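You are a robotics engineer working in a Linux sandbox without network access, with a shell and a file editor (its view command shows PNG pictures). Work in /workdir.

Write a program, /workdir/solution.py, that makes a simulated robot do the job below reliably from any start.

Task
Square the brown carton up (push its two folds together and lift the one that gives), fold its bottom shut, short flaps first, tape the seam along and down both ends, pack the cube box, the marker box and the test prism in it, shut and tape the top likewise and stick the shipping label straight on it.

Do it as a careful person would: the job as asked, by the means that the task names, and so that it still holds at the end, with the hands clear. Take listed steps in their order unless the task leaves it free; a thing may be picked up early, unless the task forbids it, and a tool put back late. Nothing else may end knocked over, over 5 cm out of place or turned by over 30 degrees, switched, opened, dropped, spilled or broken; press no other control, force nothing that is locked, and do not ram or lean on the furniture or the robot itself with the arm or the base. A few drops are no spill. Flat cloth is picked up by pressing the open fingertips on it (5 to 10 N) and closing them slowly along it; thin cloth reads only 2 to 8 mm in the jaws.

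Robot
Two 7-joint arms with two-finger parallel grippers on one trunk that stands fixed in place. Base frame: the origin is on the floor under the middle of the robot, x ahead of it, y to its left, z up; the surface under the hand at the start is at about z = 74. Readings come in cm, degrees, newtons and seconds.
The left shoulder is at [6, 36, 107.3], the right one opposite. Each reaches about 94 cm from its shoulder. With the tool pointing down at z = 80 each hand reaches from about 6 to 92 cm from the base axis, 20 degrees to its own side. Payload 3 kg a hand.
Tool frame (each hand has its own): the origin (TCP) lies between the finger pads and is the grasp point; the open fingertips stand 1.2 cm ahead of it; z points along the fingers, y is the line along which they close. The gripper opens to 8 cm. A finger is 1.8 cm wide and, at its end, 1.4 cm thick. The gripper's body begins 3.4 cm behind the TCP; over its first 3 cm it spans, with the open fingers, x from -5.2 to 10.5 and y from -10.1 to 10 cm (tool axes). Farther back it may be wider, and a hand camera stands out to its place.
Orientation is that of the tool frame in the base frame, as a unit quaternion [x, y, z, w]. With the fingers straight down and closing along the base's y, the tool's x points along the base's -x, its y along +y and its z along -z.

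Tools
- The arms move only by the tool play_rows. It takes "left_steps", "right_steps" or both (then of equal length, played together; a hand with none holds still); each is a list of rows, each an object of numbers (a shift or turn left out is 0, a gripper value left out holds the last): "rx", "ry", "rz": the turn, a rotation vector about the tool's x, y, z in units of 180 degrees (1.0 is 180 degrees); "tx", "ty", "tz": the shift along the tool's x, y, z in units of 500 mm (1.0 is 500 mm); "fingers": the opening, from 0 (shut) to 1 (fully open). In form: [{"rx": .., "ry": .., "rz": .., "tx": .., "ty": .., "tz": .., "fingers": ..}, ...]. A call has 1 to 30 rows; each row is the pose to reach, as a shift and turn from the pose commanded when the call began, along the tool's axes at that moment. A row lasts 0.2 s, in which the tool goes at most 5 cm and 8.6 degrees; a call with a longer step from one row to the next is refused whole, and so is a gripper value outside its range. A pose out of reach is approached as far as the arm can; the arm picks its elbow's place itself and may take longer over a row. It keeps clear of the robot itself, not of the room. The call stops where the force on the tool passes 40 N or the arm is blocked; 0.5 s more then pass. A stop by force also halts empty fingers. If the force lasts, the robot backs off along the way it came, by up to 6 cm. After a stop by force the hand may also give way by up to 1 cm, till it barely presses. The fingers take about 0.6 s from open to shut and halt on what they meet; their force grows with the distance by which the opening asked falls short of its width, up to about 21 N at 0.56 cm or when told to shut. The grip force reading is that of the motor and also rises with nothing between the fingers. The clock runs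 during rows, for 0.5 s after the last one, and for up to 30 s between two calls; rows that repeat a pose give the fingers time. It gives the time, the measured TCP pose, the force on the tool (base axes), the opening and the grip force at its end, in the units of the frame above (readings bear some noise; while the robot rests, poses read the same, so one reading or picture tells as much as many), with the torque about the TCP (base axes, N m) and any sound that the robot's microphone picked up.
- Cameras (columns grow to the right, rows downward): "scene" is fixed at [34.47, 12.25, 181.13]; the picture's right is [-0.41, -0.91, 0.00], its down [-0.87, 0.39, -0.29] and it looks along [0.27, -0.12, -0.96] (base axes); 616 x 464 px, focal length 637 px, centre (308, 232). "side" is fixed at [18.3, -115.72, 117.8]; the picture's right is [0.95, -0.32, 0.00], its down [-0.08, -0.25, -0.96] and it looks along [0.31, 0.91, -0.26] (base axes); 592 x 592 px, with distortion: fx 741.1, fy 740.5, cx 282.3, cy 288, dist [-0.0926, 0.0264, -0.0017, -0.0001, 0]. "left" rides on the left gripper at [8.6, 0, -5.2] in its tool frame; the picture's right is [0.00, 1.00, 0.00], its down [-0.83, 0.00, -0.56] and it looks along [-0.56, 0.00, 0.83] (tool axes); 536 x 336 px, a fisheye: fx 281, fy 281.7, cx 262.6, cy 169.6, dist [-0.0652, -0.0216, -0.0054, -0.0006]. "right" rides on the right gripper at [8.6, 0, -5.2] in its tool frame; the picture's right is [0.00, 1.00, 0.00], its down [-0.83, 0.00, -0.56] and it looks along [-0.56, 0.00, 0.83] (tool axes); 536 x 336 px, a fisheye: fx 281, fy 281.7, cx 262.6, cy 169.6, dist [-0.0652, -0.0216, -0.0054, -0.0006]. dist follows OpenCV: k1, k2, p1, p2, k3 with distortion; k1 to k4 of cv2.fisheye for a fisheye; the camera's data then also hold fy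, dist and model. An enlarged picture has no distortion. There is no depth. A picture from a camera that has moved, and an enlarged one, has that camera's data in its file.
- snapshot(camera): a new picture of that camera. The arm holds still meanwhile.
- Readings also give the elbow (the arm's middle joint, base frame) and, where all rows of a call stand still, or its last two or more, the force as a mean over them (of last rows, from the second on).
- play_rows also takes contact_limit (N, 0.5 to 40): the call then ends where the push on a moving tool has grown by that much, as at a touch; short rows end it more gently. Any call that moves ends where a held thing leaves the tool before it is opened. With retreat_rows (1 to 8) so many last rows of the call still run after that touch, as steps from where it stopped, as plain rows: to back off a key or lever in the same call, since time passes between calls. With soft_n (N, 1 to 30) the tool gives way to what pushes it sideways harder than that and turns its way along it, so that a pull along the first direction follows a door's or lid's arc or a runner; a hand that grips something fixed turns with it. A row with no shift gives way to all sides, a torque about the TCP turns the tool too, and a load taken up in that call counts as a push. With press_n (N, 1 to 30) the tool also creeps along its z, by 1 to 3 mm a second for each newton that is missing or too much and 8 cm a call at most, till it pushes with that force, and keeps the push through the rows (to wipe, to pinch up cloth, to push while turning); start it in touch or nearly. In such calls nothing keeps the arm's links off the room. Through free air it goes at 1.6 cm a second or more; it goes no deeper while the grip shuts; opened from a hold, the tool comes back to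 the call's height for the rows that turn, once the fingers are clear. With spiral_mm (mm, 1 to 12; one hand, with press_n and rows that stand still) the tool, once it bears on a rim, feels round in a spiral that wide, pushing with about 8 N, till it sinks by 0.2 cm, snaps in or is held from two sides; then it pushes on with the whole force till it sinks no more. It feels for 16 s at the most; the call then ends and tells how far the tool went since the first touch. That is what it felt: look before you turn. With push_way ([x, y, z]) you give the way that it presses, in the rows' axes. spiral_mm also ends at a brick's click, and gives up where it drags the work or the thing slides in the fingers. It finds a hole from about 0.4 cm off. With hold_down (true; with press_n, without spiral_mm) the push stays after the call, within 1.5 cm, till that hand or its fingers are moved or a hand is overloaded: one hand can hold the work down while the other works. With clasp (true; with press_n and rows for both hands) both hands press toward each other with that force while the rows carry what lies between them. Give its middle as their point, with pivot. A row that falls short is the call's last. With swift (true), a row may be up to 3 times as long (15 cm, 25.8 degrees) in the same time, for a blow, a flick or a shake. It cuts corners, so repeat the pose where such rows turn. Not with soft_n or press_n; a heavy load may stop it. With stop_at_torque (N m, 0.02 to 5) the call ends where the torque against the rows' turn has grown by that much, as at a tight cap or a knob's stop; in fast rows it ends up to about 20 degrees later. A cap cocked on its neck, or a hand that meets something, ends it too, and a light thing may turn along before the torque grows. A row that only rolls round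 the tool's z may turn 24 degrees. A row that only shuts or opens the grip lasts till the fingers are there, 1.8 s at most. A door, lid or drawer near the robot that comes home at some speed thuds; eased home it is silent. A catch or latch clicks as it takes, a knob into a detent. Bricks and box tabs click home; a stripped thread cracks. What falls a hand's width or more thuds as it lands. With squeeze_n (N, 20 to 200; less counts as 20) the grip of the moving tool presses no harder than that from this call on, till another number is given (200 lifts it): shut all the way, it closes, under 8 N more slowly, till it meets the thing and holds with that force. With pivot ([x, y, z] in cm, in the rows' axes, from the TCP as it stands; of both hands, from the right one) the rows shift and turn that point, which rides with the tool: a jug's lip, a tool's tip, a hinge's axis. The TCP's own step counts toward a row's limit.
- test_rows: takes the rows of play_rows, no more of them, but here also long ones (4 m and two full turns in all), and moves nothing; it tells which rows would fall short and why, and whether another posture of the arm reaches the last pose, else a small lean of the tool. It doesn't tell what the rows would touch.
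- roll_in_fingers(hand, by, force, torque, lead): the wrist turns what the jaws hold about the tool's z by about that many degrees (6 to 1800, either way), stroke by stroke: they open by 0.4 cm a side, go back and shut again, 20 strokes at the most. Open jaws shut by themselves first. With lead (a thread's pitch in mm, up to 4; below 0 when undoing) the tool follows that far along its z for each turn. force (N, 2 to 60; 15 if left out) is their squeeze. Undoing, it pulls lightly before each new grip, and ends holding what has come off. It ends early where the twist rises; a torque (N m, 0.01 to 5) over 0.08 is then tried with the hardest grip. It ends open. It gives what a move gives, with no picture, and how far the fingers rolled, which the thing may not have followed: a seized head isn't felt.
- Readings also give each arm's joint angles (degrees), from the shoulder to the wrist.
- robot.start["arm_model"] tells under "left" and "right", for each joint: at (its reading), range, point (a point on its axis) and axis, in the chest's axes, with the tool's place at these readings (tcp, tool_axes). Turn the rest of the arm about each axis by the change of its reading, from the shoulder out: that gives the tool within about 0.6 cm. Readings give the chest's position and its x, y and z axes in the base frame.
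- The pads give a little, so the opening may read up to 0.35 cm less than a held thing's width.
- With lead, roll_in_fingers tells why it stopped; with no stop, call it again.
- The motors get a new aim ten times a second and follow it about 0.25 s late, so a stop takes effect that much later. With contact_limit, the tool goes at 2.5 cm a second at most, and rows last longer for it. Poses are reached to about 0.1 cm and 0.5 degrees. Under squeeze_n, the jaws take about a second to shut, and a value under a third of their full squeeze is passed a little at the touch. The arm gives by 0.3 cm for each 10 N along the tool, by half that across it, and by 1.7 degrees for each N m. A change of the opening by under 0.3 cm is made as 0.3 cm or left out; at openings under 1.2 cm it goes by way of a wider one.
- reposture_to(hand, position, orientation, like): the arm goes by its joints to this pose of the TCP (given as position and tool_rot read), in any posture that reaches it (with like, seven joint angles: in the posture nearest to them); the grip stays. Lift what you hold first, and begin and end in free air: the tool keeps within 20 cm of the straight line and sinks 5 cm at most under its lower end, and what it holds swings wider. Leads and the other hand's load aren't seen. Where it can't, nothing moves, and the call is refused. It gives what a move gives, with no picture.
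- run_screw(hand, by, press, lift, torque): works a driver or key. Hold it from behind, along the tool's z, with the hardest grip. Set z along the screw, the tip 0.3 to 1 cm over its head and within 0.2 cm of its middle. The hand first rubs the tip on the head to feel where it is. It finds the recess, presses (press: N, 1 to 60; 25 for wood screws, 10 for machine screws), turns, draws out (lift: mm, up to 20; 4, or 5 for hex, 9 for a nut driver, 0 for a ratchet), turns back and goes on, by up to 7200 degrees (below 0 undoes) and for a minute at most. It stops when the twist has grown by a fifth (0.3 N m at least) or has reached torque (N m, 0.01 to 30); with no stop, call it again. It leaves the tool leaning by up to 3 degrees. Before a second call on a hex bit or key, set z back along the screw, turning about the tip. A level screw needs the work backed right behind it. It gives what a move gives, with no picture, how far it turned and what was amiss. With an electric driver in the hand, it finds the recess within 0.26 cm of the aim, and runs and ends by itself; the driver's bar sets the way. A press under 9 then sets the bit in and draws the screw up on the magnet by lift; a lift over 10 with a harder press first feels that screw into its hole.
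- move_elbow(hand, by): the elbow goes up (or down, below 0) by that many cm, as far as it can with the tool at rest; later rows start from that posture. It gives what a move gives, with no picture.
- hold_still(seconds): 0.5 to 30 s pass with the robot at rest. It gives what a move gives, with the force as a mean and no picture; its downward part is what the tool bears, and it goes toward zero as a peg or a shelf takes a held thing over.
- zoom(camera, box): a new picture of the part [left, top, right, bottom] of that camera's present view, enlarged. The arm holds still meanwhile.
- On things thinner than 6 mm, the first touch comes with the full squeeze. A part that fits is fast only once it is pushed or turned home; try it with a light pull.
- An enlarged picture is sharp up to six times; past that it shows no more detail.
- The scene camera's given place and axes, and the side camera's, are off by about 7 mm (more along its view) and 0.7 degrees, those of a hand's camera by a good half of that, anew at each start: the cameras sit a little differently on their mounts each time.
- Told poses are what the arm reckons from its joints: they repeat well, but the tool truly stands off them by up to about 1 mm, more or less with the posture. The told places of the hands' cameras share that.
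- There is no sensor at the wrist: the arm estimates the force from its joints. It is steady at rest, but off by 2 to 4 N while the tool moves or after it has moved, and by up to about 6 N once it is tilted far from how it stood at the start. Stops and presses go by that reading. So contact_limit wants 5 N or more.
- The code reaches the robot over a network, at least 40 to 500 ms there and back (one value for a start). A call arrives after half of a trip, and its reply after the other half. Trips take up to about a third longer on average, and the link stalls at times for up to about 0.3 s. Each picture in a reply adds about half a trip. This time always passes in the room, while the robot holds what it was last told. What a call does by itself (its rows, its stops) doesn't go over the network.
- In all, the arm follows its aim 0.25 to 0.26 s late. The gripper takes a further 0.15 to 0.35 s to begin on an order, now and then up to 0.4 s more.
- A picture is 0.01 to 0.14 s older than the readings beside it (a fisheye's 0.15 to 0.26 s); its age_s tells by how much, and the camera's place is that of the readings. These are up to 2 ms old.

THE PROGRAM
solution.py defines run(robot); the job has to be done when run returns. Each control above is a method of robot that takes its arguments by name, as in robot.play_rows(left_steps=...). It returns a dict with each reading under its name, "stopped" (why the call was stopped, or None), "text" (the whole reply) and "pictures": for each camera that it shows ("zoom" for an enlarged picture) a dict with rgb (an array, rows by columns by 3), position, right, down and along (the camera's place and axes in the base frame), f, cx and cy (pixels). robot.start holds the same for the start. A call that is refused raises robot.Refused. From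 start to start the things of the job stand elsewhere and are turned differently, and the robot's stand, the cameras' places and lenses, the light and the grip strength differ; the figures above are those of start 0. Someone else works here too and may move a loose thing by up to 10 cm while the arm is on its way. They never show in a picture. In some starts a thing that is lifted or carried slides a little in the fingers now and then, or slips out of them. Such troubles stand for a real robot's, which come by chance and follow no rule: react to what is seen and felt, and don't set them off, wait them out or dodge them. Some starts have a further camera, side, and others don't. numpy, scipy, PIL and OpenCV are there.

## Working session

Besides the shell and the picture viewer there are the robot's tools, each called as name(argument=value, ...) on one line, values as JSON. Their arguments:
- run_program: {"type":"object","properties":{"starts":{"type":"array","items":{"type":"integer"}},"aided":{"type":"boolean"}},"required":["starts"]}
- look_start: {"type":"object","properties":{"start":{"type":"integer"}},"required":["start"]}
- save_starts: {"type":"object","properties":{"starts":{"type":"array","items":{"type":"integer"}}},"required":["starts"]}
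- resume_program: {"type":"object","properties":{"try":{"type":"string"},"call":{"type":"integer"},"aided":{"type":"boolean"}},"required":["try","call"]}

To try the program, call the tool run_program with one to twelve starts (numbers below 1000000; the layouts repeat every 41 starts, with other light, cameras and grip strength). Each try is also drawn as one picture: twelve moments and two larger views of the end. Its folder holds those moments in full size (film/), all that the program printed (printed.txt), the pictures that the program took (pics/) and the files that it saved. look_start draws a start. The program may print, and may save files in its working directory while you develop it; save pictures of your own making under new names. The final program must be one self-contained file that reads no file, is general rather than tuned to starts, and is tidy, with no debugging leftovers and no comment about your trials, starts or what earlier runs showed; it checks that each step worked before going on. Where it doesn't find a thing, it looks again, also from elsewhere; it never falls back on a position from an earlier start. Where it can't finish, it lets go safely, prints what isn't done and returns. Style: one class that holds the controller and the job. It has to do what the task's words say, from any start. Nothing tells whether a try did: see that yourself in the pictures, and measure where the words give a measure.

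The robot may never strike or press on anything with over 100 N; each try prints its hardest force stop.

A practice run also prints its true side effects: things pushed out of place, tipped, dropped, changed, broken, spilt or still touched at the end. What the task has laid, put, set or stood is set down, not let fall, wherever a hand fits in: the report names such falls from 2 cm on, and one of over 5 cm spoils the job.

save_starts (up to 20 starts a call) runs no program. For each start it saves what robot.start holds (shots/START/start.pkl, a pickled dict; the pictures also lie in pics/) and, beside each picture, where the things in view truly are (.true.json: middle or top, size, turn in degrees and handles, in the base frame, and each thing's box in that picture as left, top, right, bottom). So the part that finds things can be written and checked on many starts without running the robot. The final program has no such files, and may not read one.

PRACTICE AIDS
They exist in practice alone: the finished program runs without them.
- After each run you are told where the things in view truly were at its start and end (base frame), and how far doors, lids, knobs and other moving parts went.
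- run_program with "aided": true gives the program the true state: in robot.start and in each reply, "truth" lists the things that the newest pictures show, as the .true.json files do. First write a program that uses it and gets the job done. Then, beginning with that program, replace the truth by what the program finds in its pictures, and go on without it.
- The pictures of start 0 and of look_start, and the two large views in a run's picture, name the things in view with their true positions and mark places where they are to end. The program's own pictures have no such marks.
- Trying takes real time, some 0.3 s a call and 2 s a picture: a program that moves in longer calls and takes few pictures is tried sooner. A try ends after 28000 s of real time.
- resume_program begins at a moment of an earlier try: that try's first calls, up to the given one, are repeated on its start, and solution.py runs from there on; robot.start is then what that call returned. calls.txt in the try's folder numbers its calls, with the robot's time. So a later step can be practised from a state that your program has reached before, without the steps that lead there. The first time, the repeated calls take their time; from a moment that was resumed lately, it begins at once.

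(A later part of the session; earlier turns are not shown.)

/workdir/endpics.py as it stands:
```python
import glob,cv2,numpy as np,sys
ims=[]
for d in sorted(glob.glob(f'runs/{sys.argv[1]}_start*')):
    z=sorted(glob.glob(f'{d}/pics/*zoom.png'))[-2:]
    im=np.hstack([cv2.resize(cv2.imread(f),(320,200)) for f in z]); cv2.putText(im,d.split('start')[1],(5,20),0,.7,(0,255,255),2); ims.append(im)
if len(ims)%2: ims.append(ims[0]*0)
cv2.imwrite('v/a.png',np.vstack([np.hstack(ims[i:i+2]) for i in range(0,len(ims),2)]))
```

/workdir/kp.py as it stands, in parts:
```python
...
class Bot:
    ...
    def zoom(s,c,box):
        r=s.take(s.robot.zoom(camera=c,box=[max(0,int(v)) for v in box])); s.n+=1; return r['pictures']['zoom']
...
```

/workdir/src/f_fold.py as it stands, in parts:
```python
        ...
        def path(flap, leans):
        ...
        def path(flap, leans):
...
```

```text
truly, at the start (base frame, cm): brown carton middle [67.6, -6.2, 74.2], turned -67.0 degrees; cube box middle [52.2, 9.4, 75.5], turned -179.0 degrees; brown carton inside top [63.5, -7.9, 82.3], turned -67.0 degrees; marker box middle [68.8, 17.2, 75.7], turned -71.0 degrees; test prism middle [53.2, 21.9, 75.8], turned 24.0 degrees; shipping label middle [77.8, 27.3, 81.5], turned -85.0 degrees; brown carton front bottom flap middle [59.2, -9.7, 74.2], turned to 0.0 degrees (shut 90.0, open 0.0); brown carton left bottom flap middle [58.4, -6.8, 74.8], turned to 0.0 degrees (shut 90.0, open 0.0); brown carton back bottom flap middle [65.3, -24.5, 75.1], turned to 0.0 degrees (shut 90.0, open 0.0); brown carton right bottom flap middle [66.9, -27.1, 74.5], turned to -0.0 degrees (shut 90.0, open 0.0); brown carton left wall middle [66.5, -3.5, 74.8], turned to 2.0 degrees (shut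 90.0, open 0.0); brown carton back wall middle [73.8, -21.0, 75.1], turned to 178.0 degrees (shut 90.0, open 0.0); brown carton left top flap middle [74.5, -0.1, 74.8], turned to 0.0 degrees (shut 90.0, open 0.0); brown carton front top flap middle [76.1, -2.7, 74.2], turned to 0.0 degrees (shut 90.0, open 0.0); brown carton back top flap middle [82.2, -17.5, 75.1], turned to 0.0 degrees (shut 90.0, open 0.0); label feeder middle [80.4, 27.5, 77.7], turned -85.0 degrees
truly, at the end (base frame, cm): brown carton middle [62.1, -10.8, 79.2], turned -73.0 degrees; cube box middle [52.9, -5.5, 76.2], turned 16.0 degrees; brown carton inside top [54.3, -13.3, 74.8], turned -73.0 degrees; marker box middle [54.1, -13.6, 76.2], turned 7.0 degrees; test prism middle [54.1, -12.9, 79.7], turned 94.0 degrees; shipping label middle [58.1, -12.2, 84.5], turned -164.0 degrees; brown carton right top flap middle [56.4, -20.3, 83.9], turned to 90.2 degrees (shut 90.0, open 0.0); brown carton back top flap middle [50.5, -15.0, 84.3], turned to 89.9 degrees (shut 90.0, open 0.0); brown carton left top flap middle [52.4, -6.7, 83.9], turned to 89.9 degrees (shut 90.0, open 0.0); brown carton left wall middle [51.0, -2.8, 79.2], turned to 88.2 degrees (shut 90.0, open 0.0); brown carton right wall middle [57.7, -24.2, 79.2], turned to 88.2 degrees (shut 90.0, open 0.0); brown carton back wall middle [46.6, -16.2, 79.3], turned to 91.8 degrees (shut 90.0, open 0.0); brown carton front top flap middle [58.2, -12.0, 84.3], turned to 90.2 degrees (shut 90.0, open 0.0); brown carton right bottom flap middle [56.4, -20.3, 74.6], turned to 89.7 degrees (shut 90.0, open 0.0)
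truly, parts that move: brown carton front bottom flap turns from 90 (shut) to 0 (open) degrees: 0 at the start, -90.4 to 90.3 on the way, 89.9 at the end; brown carton left bottom flap turns from 90 (shut) to 0 (open) degrees: 0 at the start, 0 to 151.2 on the way, 89.7 at the end; brown carton back bottom flap turns from 90 (shut) to 0 (open) degrees: 0 at the start, -94.1 to 90.3 on the way, 89.9 at the end; brown carton right bottom flap turns from 90 (shut) to 0 (open) degrees: -0 at the start, -0.3 to 150.6 on the way, 89.7 at the end; brown carton left wall turns from 90 (shut) to 0 (open) degrees: 2 at the start, 2 to 135 on the way, 88.2 at the end; brown carton back wall turns from 90 (shut) to 0 (open) degrees: 178 at the start, 45 to 178 on the way, 91.8 at the end; brown carton left top flap turns from 90 (shut) to 0 (open) degrees: 0 at the start, 0 to 139.6 on the way, 89.9 at the end; brown carton front top flap turns from 90 (shut) to 0 (open) degrees: 0 at the start, -92.7 to 90.3 on the way, 90.2 at the end
The carton is packed, taped and labelled.

start 152: the program ran to its end; ended at 1261 s after 514 calls; force stops 0; side effects: none; picture: runs/098_start152/film.png
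truly, at the start (base frame, cm): brown carton middle [62.5, -7.0, 74.2], turned -90.0 degrees; cube box middle [51.3, 20.0, 75.5], turned 0.0 degrees; brown carton inside top [58.0, -7.0, 82.3], turned -90.0 degrees; marker box middle [59.9, 20.8, 75.7], turned -80.0 degrees; test prism middle [53.2, 33.4, 75.8], turned -51.0 degrees; shipping label middle [78.0, 20.0, 81.5], turned -90.0 degrees; brown carton back wall middle [62.5, -23.0, 75.1], turned to 178.0 degrees (shut 90.0, open 0.0); brown carton back bottom flap middle [53.4, -23.0, 75.1], turned to 0.0 degrees (shut 90.0, open 0.0); brown carton left wall middle [62.5, -4.0, 74.8], turned to 2.0 degrees (shut 90.0, open 0.0); brown carton front bottom flap middle [53.4, -7.0, 74.2], turned to 0.0 degrees (shut 90.0, open 0.0); brown carton right wall middle [62.5, -26.0, 74.5], turned to 2.0 degrees (shut 90.0, open 0.0); brown carton left bottom flap middle [53.8, -4.0, 74.8], turned to 0.0 degrees (shut 90.0, open 0.0); brown carton back top flap middle [71.6, -23.0, 75.1], turned to 0.0 degrees (shut 90.0, open 0.0); brown carton right bottom flap middle [53.8, -26.0, 74.5], turned to -0.0 degrees (shut 90.0, open 0.0); brown carton front top flap middle [71.6, -7.0, 74.2], turned to 0.0 degrees (shut 90.0, open 0.0); brown carton left top flap middle [71.2, -4.0, 74.8], turned to 0.0 degrees (shut 90.0, open 0.0)
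truly, at the end (base frame, cm): brown carton middle [61.6, -10.8, 79.3], turned -70.0 degrees; cube box middle [50.5, -6.4, 76.2], turned 22.0 degrees; brown carton inside top [53.9, -13.6, 74.8], turned -70.0 degrees; marker box middle [53.1, -14.0, 76.2], turned 10.0 degrees; test prism middle [53.2, -13.4, 79.7], turned -79.0 degrees; shipping label middle [57.7, -12.4, 84.5], turned -161.0 degrees; brown carton right top flap middle [56.3, -20.6, 83.9], turned to 90.0 degrees (shut 90.0, open 0.0); brown carton back top flap middle [50.2, -15.4, 84.3], turned to 89.9 degrees (shut 90.0, open 0.0); brown carton left top flap middle [51.7, -7.1, 83.9], turned to 89.9 degrees (shut 90.0, open 0.0); brown carton left wall middle [50.2, -3.3, 79.2], turned to 88.2 degrees (shut 90.0, open 0.0); brown carton back wall middle [46.4, -16.8, 79.2], turned to 91.8 degrees (shut 90.0, open 0.0); brown carton right wall middle [57.7, -24.3, 79.2], turned to 88.2 degrees (shut 90.0, open 0.0); brown carton front top flap middle [57.8, -12.2, 84.3], turned to 90.1 degrees (shut 90.0, open 0.0); brown carton right bottom flap middle [56.3, -20.5, 74.5], turned to 89.7 degrees (shut 90.0, open 0.0)
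truly, parts that move: brown carton back wall turns from 90 (shut) to 0 (open) degrees: 178 at the start, 45 to 178 on the way, 91.8 at the end; brown carton back bottom flap turns from 90 (shut) to 0 (open) degrees: 0 at the start, -93.7 to 90.4 on the way, 90 at the end; brown carton left wall turns from 90 (shut) to 0 (open) degrees: 2 at the start, 2 to 135 on the way, 88.2 at the end; brown carton front bottom flap turns from 90 (shut) to 0 (open) degrees: 0 at the start, -90.3 to 90.4 on the way, 90 at the end; brown carton right wall turns from 90 (shut) to 0 (open) degrees: 2 at the start, 2 to 135 on the way, 88.2 at the end; brown carton left bottom flap turns from 90 (shut) to 0 (open) degrees: 0 at the start, 0 to 152.8 on the way, 89.7 at the end; brown carton back top flap turns from 90 (shut) to 0 (open) degrees: 0 at the start, -89.2 to 90.3 on the way, 89.9 at the end; brown carton right bottom flap turns from 90 (shut) to 0 (open) degrees: -0 at the start, -0 to 153.2 on the way, 89.7 at the end
The carton is packed, taped and labelled.

start 153: the program ran to its end; ended at 1253 s after 453 calls; force stops 0; side effects: none; picture: runs/098_start153/film.png
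truly, at the start (base frame, cm): cube box middle [54.9, 3.6, 75.5], turned -4.0 degrees; brown carton inside top [70.0, -5.3, 82.3], turned -142.0 degrees; marker box middle [59.5, 18.1, 75.7], turned -72.0 degrees; test prism middle [56.5, 30.8, 75.8], turned -108.0 degrees; shipping label middle [81.2, 19.7, 81.5], turned -116.0 degrees; brown carton back top flap middle [65.8, -25.9, 75.1], turned to 0.0 degrees (shut 90.0, open 0.0); brown carton right top flap middle [63.2, -27.4, 74.5], turned to -0.0 degrees (shut 90.0, open 0.0); brown carton back wall middle [60.2, -18.7, 75.1], turned to 178.0 degrees (shut 90.0, open 0.0); brown carton right wall middle [57.8, -20.6, 74.5], turned to 2.0 degrees (shut 90.0, open 0.0); brown carton back bottom flap middle [54.6, -11.5, 75.1], turned to 0.0 degrees (shut 90.0, open 0.0); brown carton right bottom flap middle [52.4, -13.7, 74.5], turned to -0.0 degrees (shut 90.0, open 0.0); label feeder middle [83.6, 18.5, 77.7], turned -116.0 degrees; red tape gun middle [69.5, -46.9, 76.9], turned -21.0 degrees; brown carton front top flap middle [78.4, -16.1, 74.2], turned to 0.0 degrees (shut 90.0, open 0.0); brown carton left top flap middle [80.5, -13.9, 74.8], turned to 0.0 degrees (shut 90.0, open 0.0); brown carton left wall middle [75.2, -7.0, 74.8], turned to 2.0 degrees (shut 90.0, open 0.0)
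truly, at the end (base frame, cm): brown carton middle [64.1, -22.0, 79.2], turned -83.0 degrees; cube box middle [54.9, -15.1, 76.2], turned -173.0 degrees; brown carton inside top [56.0, -22.9, 74.8], turned -83.0 degrees; marker box middle [55.3, -23.3, 76.0], turned -2.0 degrees; test prism middle [55.7, -22.9, 79.6], turned -91.0 degrees; shipping label middle [81.2, 20.4, 81.5], turned -120.0 degrees; brown carton back top flap middle [51.0, -24.0, 86.9], turned to 50.2 degrees (shut 90.0, open 0.0); brown carton right top flap middle [56.7, -30.3, 83.9], turned to 90.2 degrees (shut 90.0, open 0.0); brown carton front top flap middle [61.6, -22.3, 87.5], turned to 38.4 degrees (shut 90.0, open 0.0); brown carton right wall middle [57.3, -34.3, 79.2], turned to 88.1 degrees (shut 90.0, open 0.0); brown carton back wall middle [47.9, -24.4, 79.2], turned to 91.9 degrees (shut 90.0, open 0.0); brown carton left top flap middle [55.3, -16.1, 84.0], turned to 88.2 degrees (shut 90.0, open 0.0); brown carton left wall middle [54.7, -12.1, 79.2], turned to 88.1 degrees (shut 90.0, open 0.0); brown carton right bottom flap middle [56.7, -30.3, 74.5], turned to 89.7 degrees (shut 90.0, open 0.0); brown carton back bottom flap middle [51.9, -23.9, 74.2], turned to 90.0 degrees (shut 90.0, open 0.0)
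truly, parts that move: brown carton back top flap turns from 90 (shut) to 0 (open) degrees: 0 at the start, -88.7 to 87.1 on the way, 50.2 at the end; brown carton right top flap turns from 90 (shut) to 0 (open) degrees: -0 at the start, -3.3 to 150.1 on the way, 90.2 at the end; brown carton back wall turns from 90 (shut) to 0 (open) degrees: 178 at the start, 45 to 178 on the way, 91.9 at the end; brown carton right wall turns from 90 (shut) to 0 (open) degrees: 2 at the start, 2 to 135 on the way, 88.1 at the end; brown carton back bottom flap turns from 90 (shut) to 0 (open) degrees: 0 at the start, -93.9 to 90.3 on the way, 90 at the end; brown carton right bottom flap turns from 90 (shut) to 0 (open) degrees: -0 at the start, -0.2 to 151.3 on the way, 89.7 at the end; brown carton front top flap turns from 90 (shut) to 0 (open) degrees: 0 at the start, -93.1 to 83.8 on the way, 38.4 at the end; brown carton left top flap turns from 90 (shut) to 0 (open) degrees: 0 at the start, 0 to 139.7 on the way, 88.2 at the end
Stopped, as the arms have no posture for the next move. Not done: tape the top; stick the label on; put the tape gun back.

start 157: the program ran to its end; ended at 1484 s after 518 calls; force stops 0; side effects: none; picture: runs/098_start157/film.png
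truly, at the start (base frame, cm): brown carton middle [50.2, -4.2, 74.2], turned -89.0 degrees; cube box middle [31.5, 7.1, 75.5], turned 51.0 degrees; brown carton inside top [45.7, -4.3, 82.3], turned -89.0 degrees; marker box middle [41.9, 14.7, 75.7], turned 106.0 degrees; test prism middle [36.3, 29.3, 75.8], turned -48.0 degrees; shipping label middle [62.5, 16.6, 81.5], turned -114.0 degrees; brown carton back wall middle [50.5, -20.2, 75.1], turned to 178.0 degrees (shut 90.0, open 0.0); brown carton back top flap middle [59.6, -20.0, 75.1], turned to 0.0 degrees (shut 90.0, open 0.0); brown carton right wall middle [50.6, -23.2, 74.5], turned to 2.0 degrees (shut 90.0, open 0.0); brown carton back bottom flap middle [41.4, -20.4, 75.1], turned to 0.0 degrees (shut 90.0, open 0.0); brown carton right top flap middle [59.3, -23.0, 74.5], turned to -0.0 degrees (shut 90.0, open 0.0); label feeder middle [64.9, 15.5, 77.7], turned -114.0 degrees; brown carton right bottom flap middle [41.8, -23.4, 74.5], turned to -0.0 degrees (shut 90.0, open 0.0); brown carton left wall middle [50.1, -1.2, 74.8], turned to 2.0 degrees (shut 90.0, open 0.0); brown carton front top flap middle [59.3, -4.0, 74.2], turned to 0.0 degrees (shut 90.0, open 0.0); brown carton left top flap middle [58.8, -1.0, 74.8], turned to 0.0 degrees (shut 90.0, open 0.0)
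truly, at the end (base frame, cm): brown carton middle [56.3, -13.0, 79.3], turned -71.0 degrees; cube box middle [45.8, -8.0, 76.2], turned -160.0 degrees; brown carton inside top [48.6, -15.6, 74.8], turned -71.0 degrees; marker box middle [48.1, -16.0, 76.2], turned -172.0 degrees; test prism middle [48.0, -16.1, 79.8], turned -80.0 degrees; shipping label middle [52.4, -14.2, 84.5], turned -162.0 degrees; brown carton right top flap middle [50.8, -22.6, 83.9], turned to 89.9 degrees (shut 90.0, open 0.0); brown carton back top flap middle [44.8, -17.4, 84.3], turned to 89.9 degrees (shut 90.0, open 0.0); brown carton left top flap middle [46.5, -9.0, 83.9], turned to 89.9 degrees (shut 90.0, open 0.0); brown carton left wall middle [45.1, -5.2, 79.2], turned to 88.1 degrees (shut 90.0, open 0.0); brown carton back wall middle [41.0, -18.7, 79.2], turned to 91.9 degrees (shut 90.0, open 0.0); brown carton right wall middle [52.2, -26.4, 79.2], turned to 88.1 degrees (shut 90.0, open 0.0); brown carton front top flap middle [52.5, -14.3, 84.3], turned to 90.2 degrees (shut 90.0, open 0.0); red tape gun middle [52.1, -45.6, 76.9], turned 5.0 degrees; brown carton right bottom flap middle [50.8, -22.6, 74.6], turned to 89.7 degrees (shut 90.0, open 0.0)
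truly, parts that move: brown carton back wall turns from 90 (shut) to 0 (open) degrees: 178 at the start, 45 to 178 on the way, 91.9 at the end; brown carton back top flap turns from 90 (shut) to 0 (open) degrees: 0 at the start, -88.9 to 90.3 on the way, 89.9 at the end; brown carton right wall turns from 90 (shut) to 0 (open) degrees: 2 at the start, 2 to 135 on the way, 88.1 at the end; brown carton back bottom flap turns from 90 (shut) to 0 (open) degrees: 0 at the start, -94 to 90.3 on the way, 89.9 at the end; brown carton right top flap turns from 90 (shut) to 0 (open) degrees: -0 at the start, -2.4 to 148.3 on the way, 89.9 at the end; brown carton right bottom flap turns from 90 (shut) to 0 (open) degrees: -0 at the start, -0 to 149 on the way, 89.7 at the end; brown carton left wall turns from 90 (shut) to 0 (open) degrees: 2 at the start, 2 to 135 on the way, 88.1 at the end; brown carton front top flap turns from 90 (shut) to 0 (open) degrees: 0 at the start, -90.9 to 90.3 on the way, 90.2 at the end
The carton is packed, taped and labelled.

start 159: the program ran to its end; ended at 1336 s after 565 calls; force stops 0; side effects: none; picture: runs/098_start159/film.png
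truly, at the start (base frame, cm): brown carton middle [69.1, 3.2, 74.2], turned -81.0 degrees; cube box middle [50.2, 21.5, 75.5], turned -28.0 degrees; brown carton inside top [64.7, 2.5, 82.3], turned -81.0 degrees; marker box middle [65.9, 38.3, 75.7], turned -140.0 degrees; test prism middle [55.4, 41.1, 75.8], turned 2.0 degrees; shipping label middle [78.0, 30.0, 81.5], turned -90.0 degrees; brown carton back bottom flap middle [62.4, -14.0, 75.1], turned to 0.0 degrees (shut 90.0, open 0.0); brown carton front bottom flap middle [60.0, 1.8, 74.2], turned to 0.0 degrees (shut 90.0, open 0.0); brown carton left bottom flap middle [60.0, 4.9, 74.8], turned to 0.0 degrees (shut 90.0, open 0.0); brown carton right bottom flap middle [63.2, -16.9, 74.5], turned to -0.0 degrees (shut 90.0, open 0.0); brown carton back wall middle [71.4, -12.6, 75.1], turned to 178.0 degrees (shut 90.0, open 0.0); brown carton left wall middle [68.6, 6.2, 74.8], turned to 2.0 degrees (shut 90.0, open 0.0); brown carton right wall middle [71.9, -15.6, 74.5], turned to 2.0 degrees (shut 90.0, open 0.0); brown carton left top flap middle [77.3, 7.5, 74.8], turned to 0.0 degrees (shut 90.0, open 0.0); brown carton back top flap middle [80.5, -11.3, 75.1], turned to 0.0 degrees (shut 90.0, open 0.0); brown carton front top flap middle [78.1, 4.5, 74.2], turned to 0.0 degrees (shut 90.0, open 0.0)
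truly, at the end (base frame, cm): brown carton middle [59.6, -6.9, 79.2], turned -76.0 degrees; cube box middle [50.7, -1.6, 76.2], turned 8.0 degrees; brown carton inside top [51.6, -8.9, 74.8], turned -76.0 degrees; marker box middle [51.5, -9.3, 76.2], turned 4.0 degrees; test prism middle [51.3, -8.1, 79.7], turned -88.0 degrees; shipping label middle [55.4, -8.0, 84.5], turned -167.0 degrees; brown carton left top flap middle [50.1, -2.2, 83.9], turned to 89.9 degrees (shut 90.0, open 0.0); brown carton right top flap middle [53.3, -16.1, 83.9], turned to 89.9 degrees (shut 90.0, open 0.0); brown carton left wall middle [49.0, 1.7, 79.2], turned to 88.2 degrees (shut 90.0, open 0.0); brown carton back top flap middle [47.7, -10.3, 84.3], turned to 89.9 degrees (shut 90.0, open 0.0); brown carton front top flap middle [55.6, -7.9, 84.3], turned to 90.2 degrees (shut 90.0, open 0.0); brown carton right wall middle [54.3, -20.0, 79.2], turned to 88.2 degrees (shut 90.0, open 0.0); brown carton back wall middle [43.8, -11.3, 79.3], turned to 91.8 degrees (shut 90.0, open 0.0); brown carton left bottom flap middle [50.1, -2.2, 74.6], turned to 89.7 degrees (shut 90.0, open 0.0)
truly, parts that move: brown carton back bottom flap turns from 90 (shut) to 0 (open) degrees: 0 at the start, -94.5 to 90.3 on the way, 89.9 at the end; brown carton front bottom flap turns from 90 (shut) to 0 (open) degrees: 0 at the start, -89.8 to 90.3 on the way, 89.9 at the end; brown carton left bottom flap turns from 90 (shut) to 0 (open) degrees: 0 at the start, 0 to 149.7 on the way, 89.7 at the end; brown carton right bottom flap turns from 90 (shut) to 0 (open) degrees: -0 at the start, -0.1 to 149.3 on the way, 89.7 at the end; brown carton back wall turns from 90 (shut) to 0 (open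) degrees: 178 at the start, 45 to 178 on the way, 91.8 at the end; brown carton left wall turns from 90 (shut) to 0 (open) degrees: 2 at the start, 2 to 135 on the way, 88.2 at the end; brown carton right wall turns from 90 (shut) to 0 (open) degrees: 2 at the start, 2 to 135 on the way, 88.2 at the end; brown carton left top flap turns from 90 (shut) to 0 (open) degrees: 0 at the start, 0 to 139.3 on the way, 89.9 at the end
The carton is packed, taped and labelled.

start 160: the program ran to its end; ended at 1355 s after 570 calls; force stops 1, the hardest at 40 N; side effects: none; picture: runs/098_start160/film.png
truly, at the start (base frame, cm): brown carton middle [54.4, -1.4, 74.2], turned -16.0 degrees; cube box middle [59.9, 18.4, 75.5], turned 7.0 degrees; brown carton inside top [53.1, -5.7, 82.3], turned -16.0 degrees; marker box middle [47.7, 36.5, 75.7], turned 174.0 degrees; test prism middle [60.5, 41.2, 75.8], turned -130.0 degrees; shipping label middle [73.0, 27.8, 81.5], turned -103.0 degrees; brown carton front bottom flap middle [51.8, -10.1, 74.2], turned to 0.0 degrees (shut 90.0, open 0.0); brown carton left bottom flap middle [49.0, -8.9, 74.8], turned to 0.0 degrees (shut 90.0, open 0.0); brown carton back bottom flap middle [67.2, -14.6, 75.1], turned to 0.0 degrees (shut 90.0, open 0.0); brown carton left wall middle [51.5, -0.5, 74.8], turned to 2.0 degrees (shut 90.0, open 0.0); brown carton back wall middle [69.7, -5.8, 75.1], turned to 178.0 degrees (shut 90.0, open 0.0); brown carton right bottom flap middle [70.2, -15.0, 74.5], turned to -0.0 degrees (shut 90.0, open 0.0); brown carton left top flap middle [53.9, 7.9, 74.8], turned to 0.0 degrees (shut 90.0, open 0.0); brown carton front top flap middle [56.9, 7.4, 74.2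], turned to 0.0 degrees (shut 90.0, open 0.0); brown carton back top flap middle [72.2, 3.0, 75.1], turned to 0.0 degrees (shut 90.0, open 0.0); brown carton right top flap middle [75.0, 1.8, 74.5], turned to -0.0 degrees (shut 90.0, open 0.0)
truly, at the end (base frame, cm): brown carton middle [58.0, -13.1, 79.3], turned -73.0 degrees; cube box middle [47.7, -8.2, 76.2], turned -165.0 degrees; brown carton inside top [50.2, -15.5, 74.8], turned -73.0 degrees; marker box middle [49.6, -16.0, 76.2], turned -174.0 degrees; test prism middle [49.6, -15.6, 79.7], turned -83.0 degrees; shipping label middle [54.0, -14.8, 84.5], turned -164.0 degrees; brown carton right top flap middle [52.2, -22.6, 83.9], turned to 89.9 degrees (shut 90.0, open 0.0); brown carton back top flap middle [46.4, -17.2, 84.3], turned to 89.9 degrees (shut 90.0, open 0.0); brown carton left top flap middle [48.3, -8.9, 83.9], turned to 89.9 degrees (shut 90.0, open 0.0); brown carton left wall middle [47.0, -5.1, 79.2], turned to 88.1 degrees (shut 90.0, open 0.0); brown carton right wall middle [53.5, -26.5, 79.2], turned to 88.1 degrees (shut 90.0, open 0.0); brown carton back wall middle [42.5, -18.4, 79.2], turned to 91.9 degrees (shut 90.0, open 0.0); brown carton front top flap middle [54.1, -14.3, 84.3], turned to 90.2 degrees (shut 90.0, open 0.0); brown carton right bottom flap middle [52.2, -22.6, 74.6], turned to 89.7 degrees (shut 90.0, open 0.0)
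truly, parts that move: brown carton front bottom flap turns from 90 (shut) to 0 (open) degrees: 0 at the start, -90.4 to 90.3 on the way, 90 at the end; brown carton left bottom flap turns from 90 (shut) to 0 (open) degrees: 0 at the start, 0 to 149.8 on the way, 89.7 at the end; brown carton back bottom flap turns from 90 (shut) to 0 (open) degrees: 0 at the start, -94.7 to 90.3 on the way, 89.9 at the end; brown carton left wall turns from 90 (shut) to 0 (open) degrees: 2 at the start, 2 to 135 on the way, 88.1 at the end; brown carton back wall turns from 90 (shut) to 0 (open) degrees: 178 at the start, 45 to 178 on the way, 91.9 at the end; brown carton right bottom flap turns from 90 (shut) to 0 (open) degrees: -0 at the start, -0.1 to 150.5 on the way, 89.7 at the end; brown carton left top flap turns from 90 (shut) to 0 (open) degrees: 0 at the start, 0 to 139.5 on the way, 89.9 at the end; brown carton front top flap turns from 90 (shut) to 0 (open) degrees: 0 at the start, -92.2 to 90.3 on the way, 90.2 at the end
The carton is packed, taped and labelled.
```

```bash
cd /workdir && OMP_NUM_THREADS=1 python endpics.py 098 && cp v/a.png v/c.png && OMP_NUM_THREADS=1 python - <<'E'
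import glob,cv2,numpy as np,os,re
rows=[]
for d in sorted(glob.glob('runs/098_start*')):
    fs=sorted(glob.glob(f'{d}/pics/*.png'))
    names=[os.path.basename(f)[:-4].split('_') for f in fs]
    idx=[i for i in range(12,len(fs)-1) if names[i][1]=='left' and names[i+1][1]=='right' and names[i-1][1]=='zoom' and int(names[i+1][0])-int(names[i][0])<9]
    print(d[9:],[names[i][0] for i in idx], ''.join(n[1][0].replace('l','L').replace('r','R') for n in names[10:]).replace('zz','.'))
    pick=[idx[0],idx[0]+1,idx[-1],idx[-1]+1]
    im=np.hstack([cv2.resize(cv2.imread(fs[i])[0:280,140:400],(165,178),interpolation=cv2.INTER_AREA) for i in pick]); cv2.putText(im,d.split('start')[1],(5,20),0,.7,(0,255,255),2); rows.append(im)
cv2.imwrite('v/a.png',np.vstack([np.hstack(rows[i:i+2]) for i in range(0,12,2)]))
E
tail -32 runs/098_start153/calls.txt | awk '{printf "%s:%s:%s  ", $1,$2,substr($4,1,4)}'; ls runs/098_start153/pics/*.png | tail -12 | xargs -n1 basename | tr '\n' ' '
```

```text
start144 ['232', '504'] RR..L......zRRRR.LR...L.zLLL.zLL.zL.....RRRR.LRL..RR
start145 ['255', '575'] RR.........LzRRRRLzLR.....L.LLL.zLL.zLL.zL.....RRRR.LRL..RR
start146 ['379', '618', '675'] RR..........RRRRRLRRRRRRLRRRRRRLRRRRRRLRRRRRRR.LR.....L.zLL.zLL.zL.....LRRRRR.LRL..RR
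start147 ['243', '512'] RR..........RRRR.LR...L.zLL.zLL.zL.....RRRR.LRL..RR
start148 ['235', '476', '530'] RR.........RRRR.LR.....L.zLL.zLL.zL.....LRRRRR.LRL..RR
start149 ['230', '502'] RR.........RRRR.LR...L.zLL.zLL.zL.....RRRR.LRL..RR
start150 ['249', '532'] RR..........RRRR.LR...LL.zLL.zLL.zL.....RRRR.LRL..RR
start152 ['231', '510'] RR.........RRRR.LR....L.zLL.zLL.zL.....RRRR.LRL..RR
start153 ['238'] RR.........RRRR.LR....LL..zLL.zLL.zL.....RRR
start157 ['245', '512'] RR..........RRRR.LR...L.zLL.zLL.zL.....RRRR.LRL..RR
start159 ['277', '561'] RR.........RRRRLRRRRRRR.LR....L.zLLL.zLL.zL.....RRRR.LRL..RR
start160 ['285', '570'] RR............RRRR.LR...LLL.zLL.zLL.zL.....RRRR.LRL..RR
422:1182.8:play  423:1184.1:play  424:1186.5:play  425:1189.6:repo  426:1192.3:repo  427:1193.7:hold  428:1194.2:zoom  429:1194.9:zoom  430:1198.6:repo  431:1200.2:play  432:1200.7:snap  433:1205.0:play  434:1206.5:repo  435:1208.0:play  436:1208.5:snap  437:1211.7:repo  438:1213.7:repo  439:1216.1:repo  440:1218.0:repo  441:1220.8:play  442:1222.9:play  443:1229.9:play  444:1234.8:play  445:1237.2:play  446:1239.0:play  447:1240.8:repo  448:1242.8:play  449:1243.2:snap  450:1245.6:repo  451:1247.8:repo  452:1250.2:repo  453:1252.6:repo  428_zoom.png 441_zoom.png 442_zoom.png 456_zoom.png 457_zoom.png 471_zoom.png 472_zoom.png 484_zoom.png 485_zoom.png 488_right.png 492_right.png 505_right.png 
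```

View /workdir/v/c.png

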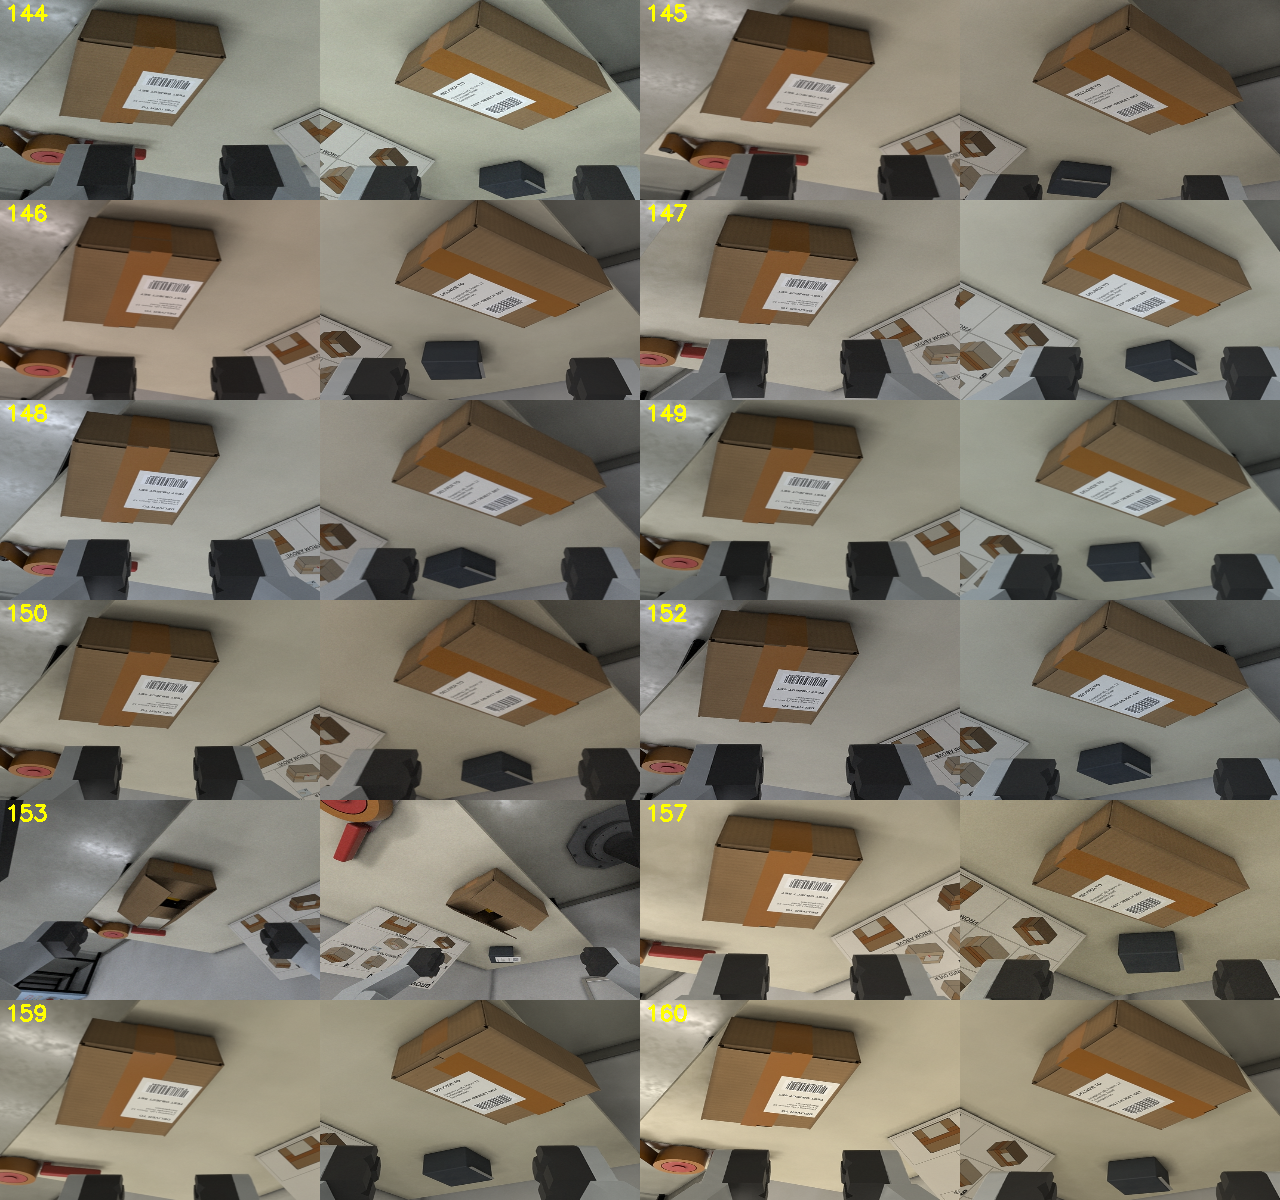

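View /workdir/v/a.png

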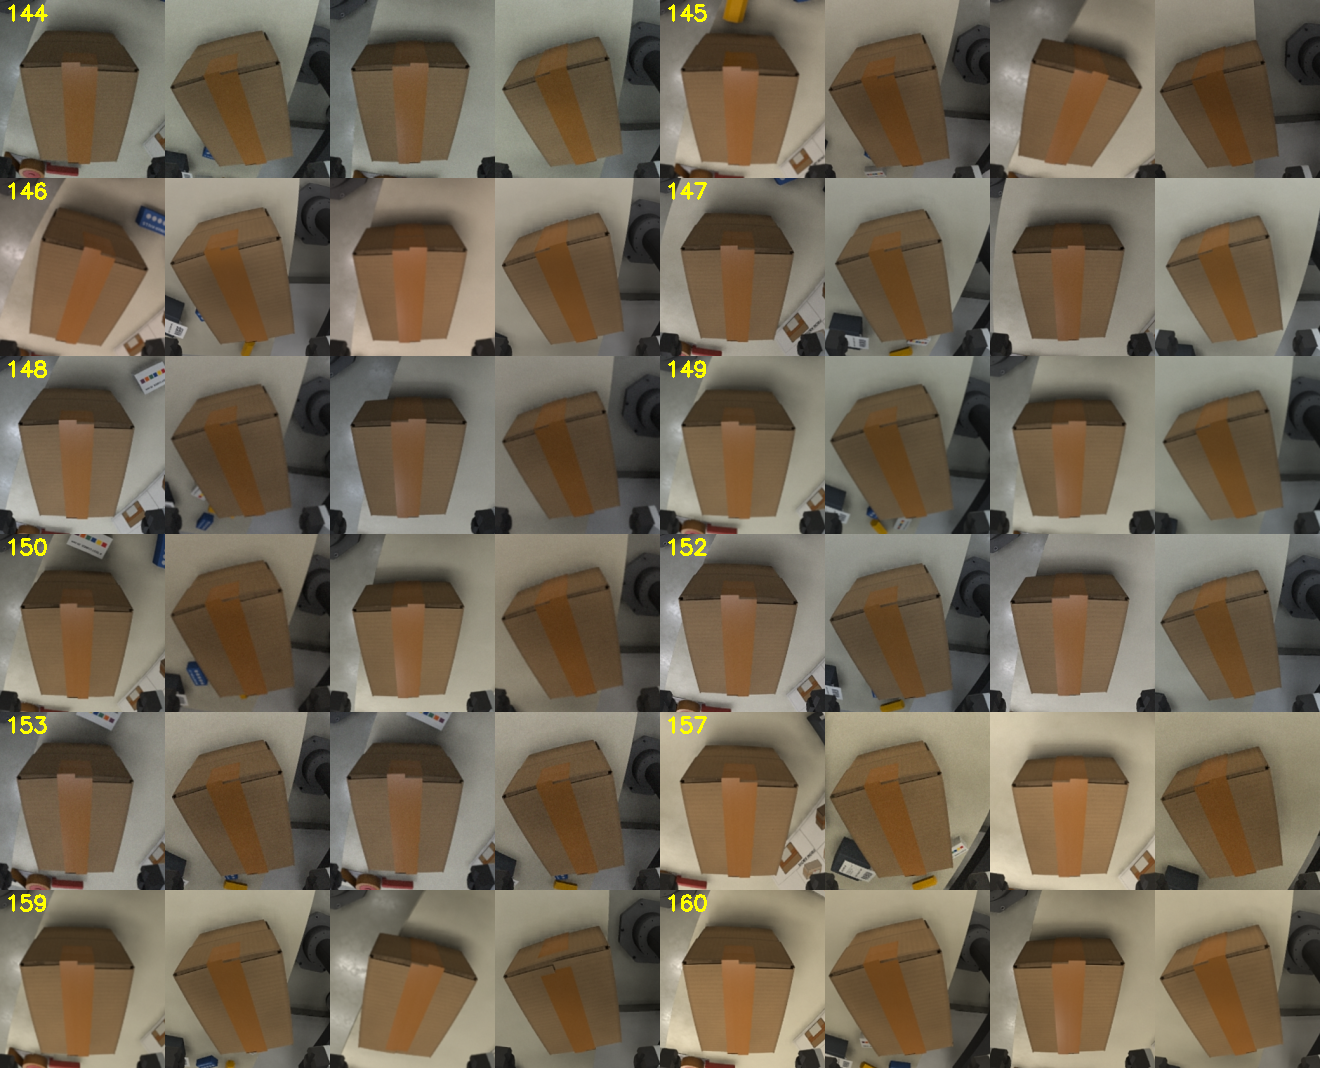

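View /workdir/runs/098_start153/film.png

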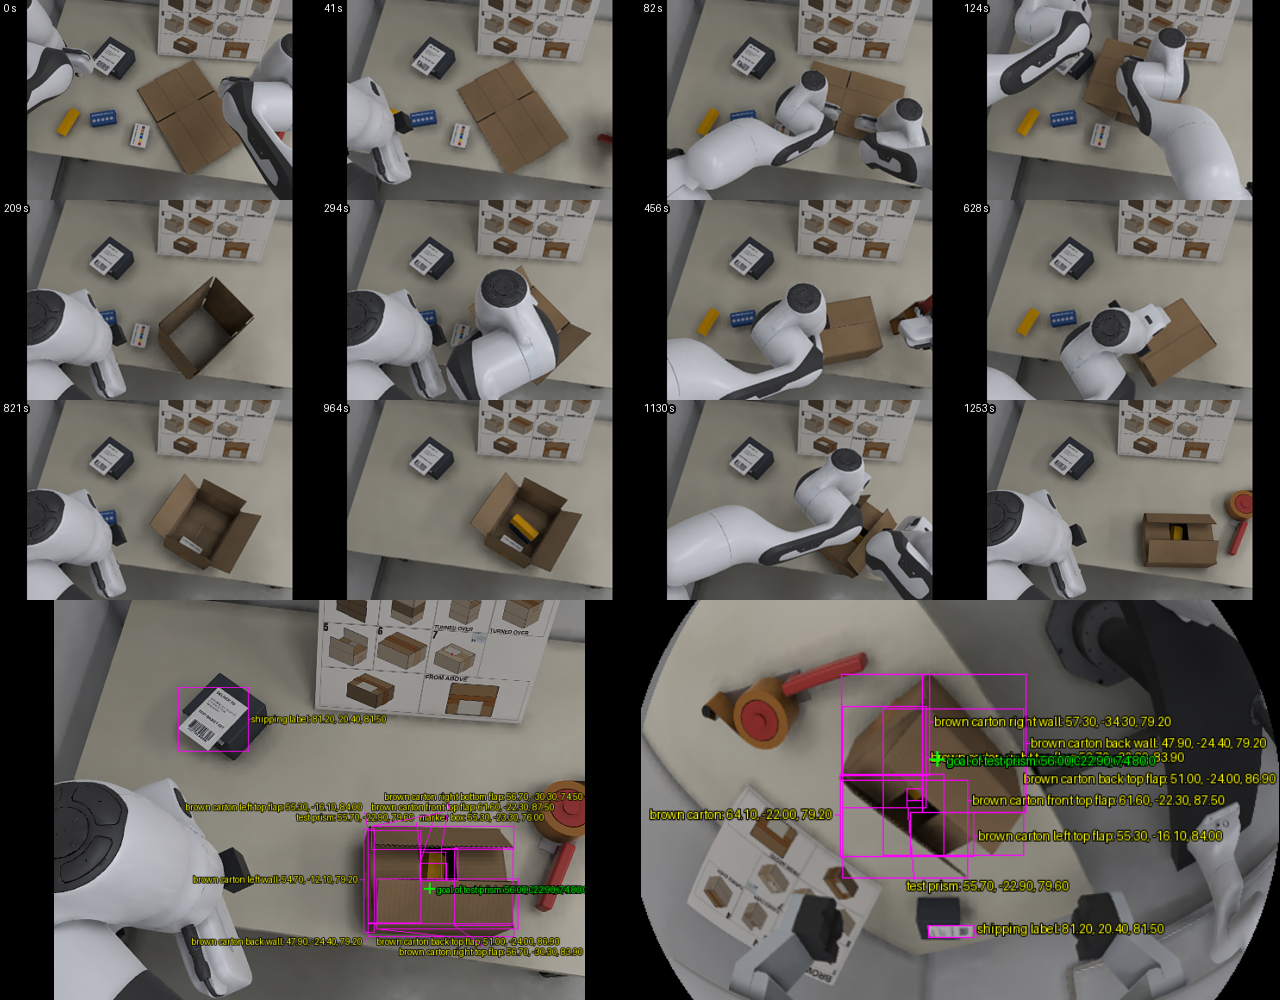

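```bash
cd /workdir && OMP_NUM_THREADS=1 python - <<'E'
import glob,cv2,numpy as np,os
d='runs/098_start159/pics'
fs=sorted(glob.glob(d+'/*.png')); i=[os.path.basename(f) for f in fs].index('561_left.png')
a=cv2.resize(cv2.imread(fs[i+1])[30:150,180:360],(660,440),interpolation=cv2.INTER_CUBIC)
z=sorted(glob.glob(d+'/*zoom.png'))[-1]; b=cv2.imread(z); h,w=b.shape[:2]
b=cv2.resize(b[int(h*.1):int(h*.55),int(w*.17):int(w*.6)],(660,440),interpolation=cv2.INTER_CUBIC)
cv2.imwrite('v/a.png',np.hstack([a,b]))
E
sed -n 1,60p src/g_tape.py
```

```text
    # ------------------------------------------------------------ the tape gun

    @staticmethod
    def at_gun(gun):
        """The tool's pose when it holds the gun that lies at that place."""
        return gun.at + GUN_LEVEL * Z + gun.axes @ GUN_GRIP[0], gun.axes @ GUN_GRIP[1]

    def over_gun(self, gun):
        return shifted(self.at_gun(gun), 9 * Z)

    def look_at_gun(self):
        """The gun's place, if it lies right side up near where it was."""
        above = self.at_gun(self.gun)
        from_afar = above[0] + (-20, 0, 28), frame(leaning(X, -15), x=-X)
        self.prepare(self.first_in_reach([{"right": [shifted(above, 22 * Z), shifted(above, 10 * Z), above]},
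                                          {"right": [from_afar]}]))
        self.grip(right=8)
        gun = self.find_gun([self.picture("right")])
        if gun and gun.score > 0.7 and np.linalg.norm(gun.at - self.gun.at) < 14:
            self.note_gun(gun)
            return gun
        return None

    def grasp_gun(self, then):
        """Take the lying gun by its handle; gives the list of moves that suits best, of those from then(gun)."""
        grasp, choices = self.at_gun(self.gun), then(self.gun)
        down = [(*shifted(grasp, 12 * Z), 5.5), (*grasp, 5.5)]
        self.carry("right", None, gun_balls(GUN_GRIP))
        try:
            best = self.prepare(*(joined({"right": down}, *moves) for moves in choices))
        finally:
            self.carry("right")
        self.move(step=2, right=down)
        self.grip(right=0)
        if abs(self.opening("right") - 2.15) > 0.4:
            raise Stopped("the tape gun is not in the hand")
        return choices[best]

    def release_gun(self, gun):
        self.carry("right")
        self.grip(right=5.5)
        self.note_gun(gun)
        self.try_move(step=2.5, rest=0, right=[shifted(self.aim["right"], 9 * Z)])

    def gun_place(self):
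        """Where the gun waits: at the table's right end, nose toward the robot, so that it only has to be tipped up."""
        return place(min(self.near_edge + 26, 75), max(self.right_end + 15, -58), -165)

    def out_of_reach(self, roll, paths):
        """Whether the gun's roll lies far out, and the right arm can follow none of these paths with ease."""
        return (np.linalg.norm((roll - self.arm["right"].point[1])[:2]) > 64
                and min(self.plan(right=path)[0] for path in paths) > 14)

    def pull_gun(self, roll):
        """Press the shut fingers on the gun's roll and draw it toward the table's near right corner."""
        back = unit((self.arm["right"].point[1] - roll) * (1, 1, 0))
        shift = 10 * unit(vec(self.near_edge + 8, self.right_end + 20, roll[2]) - roll)

        def path(lean):
            axes = frame(leaning(back, lean), x=-back)
```

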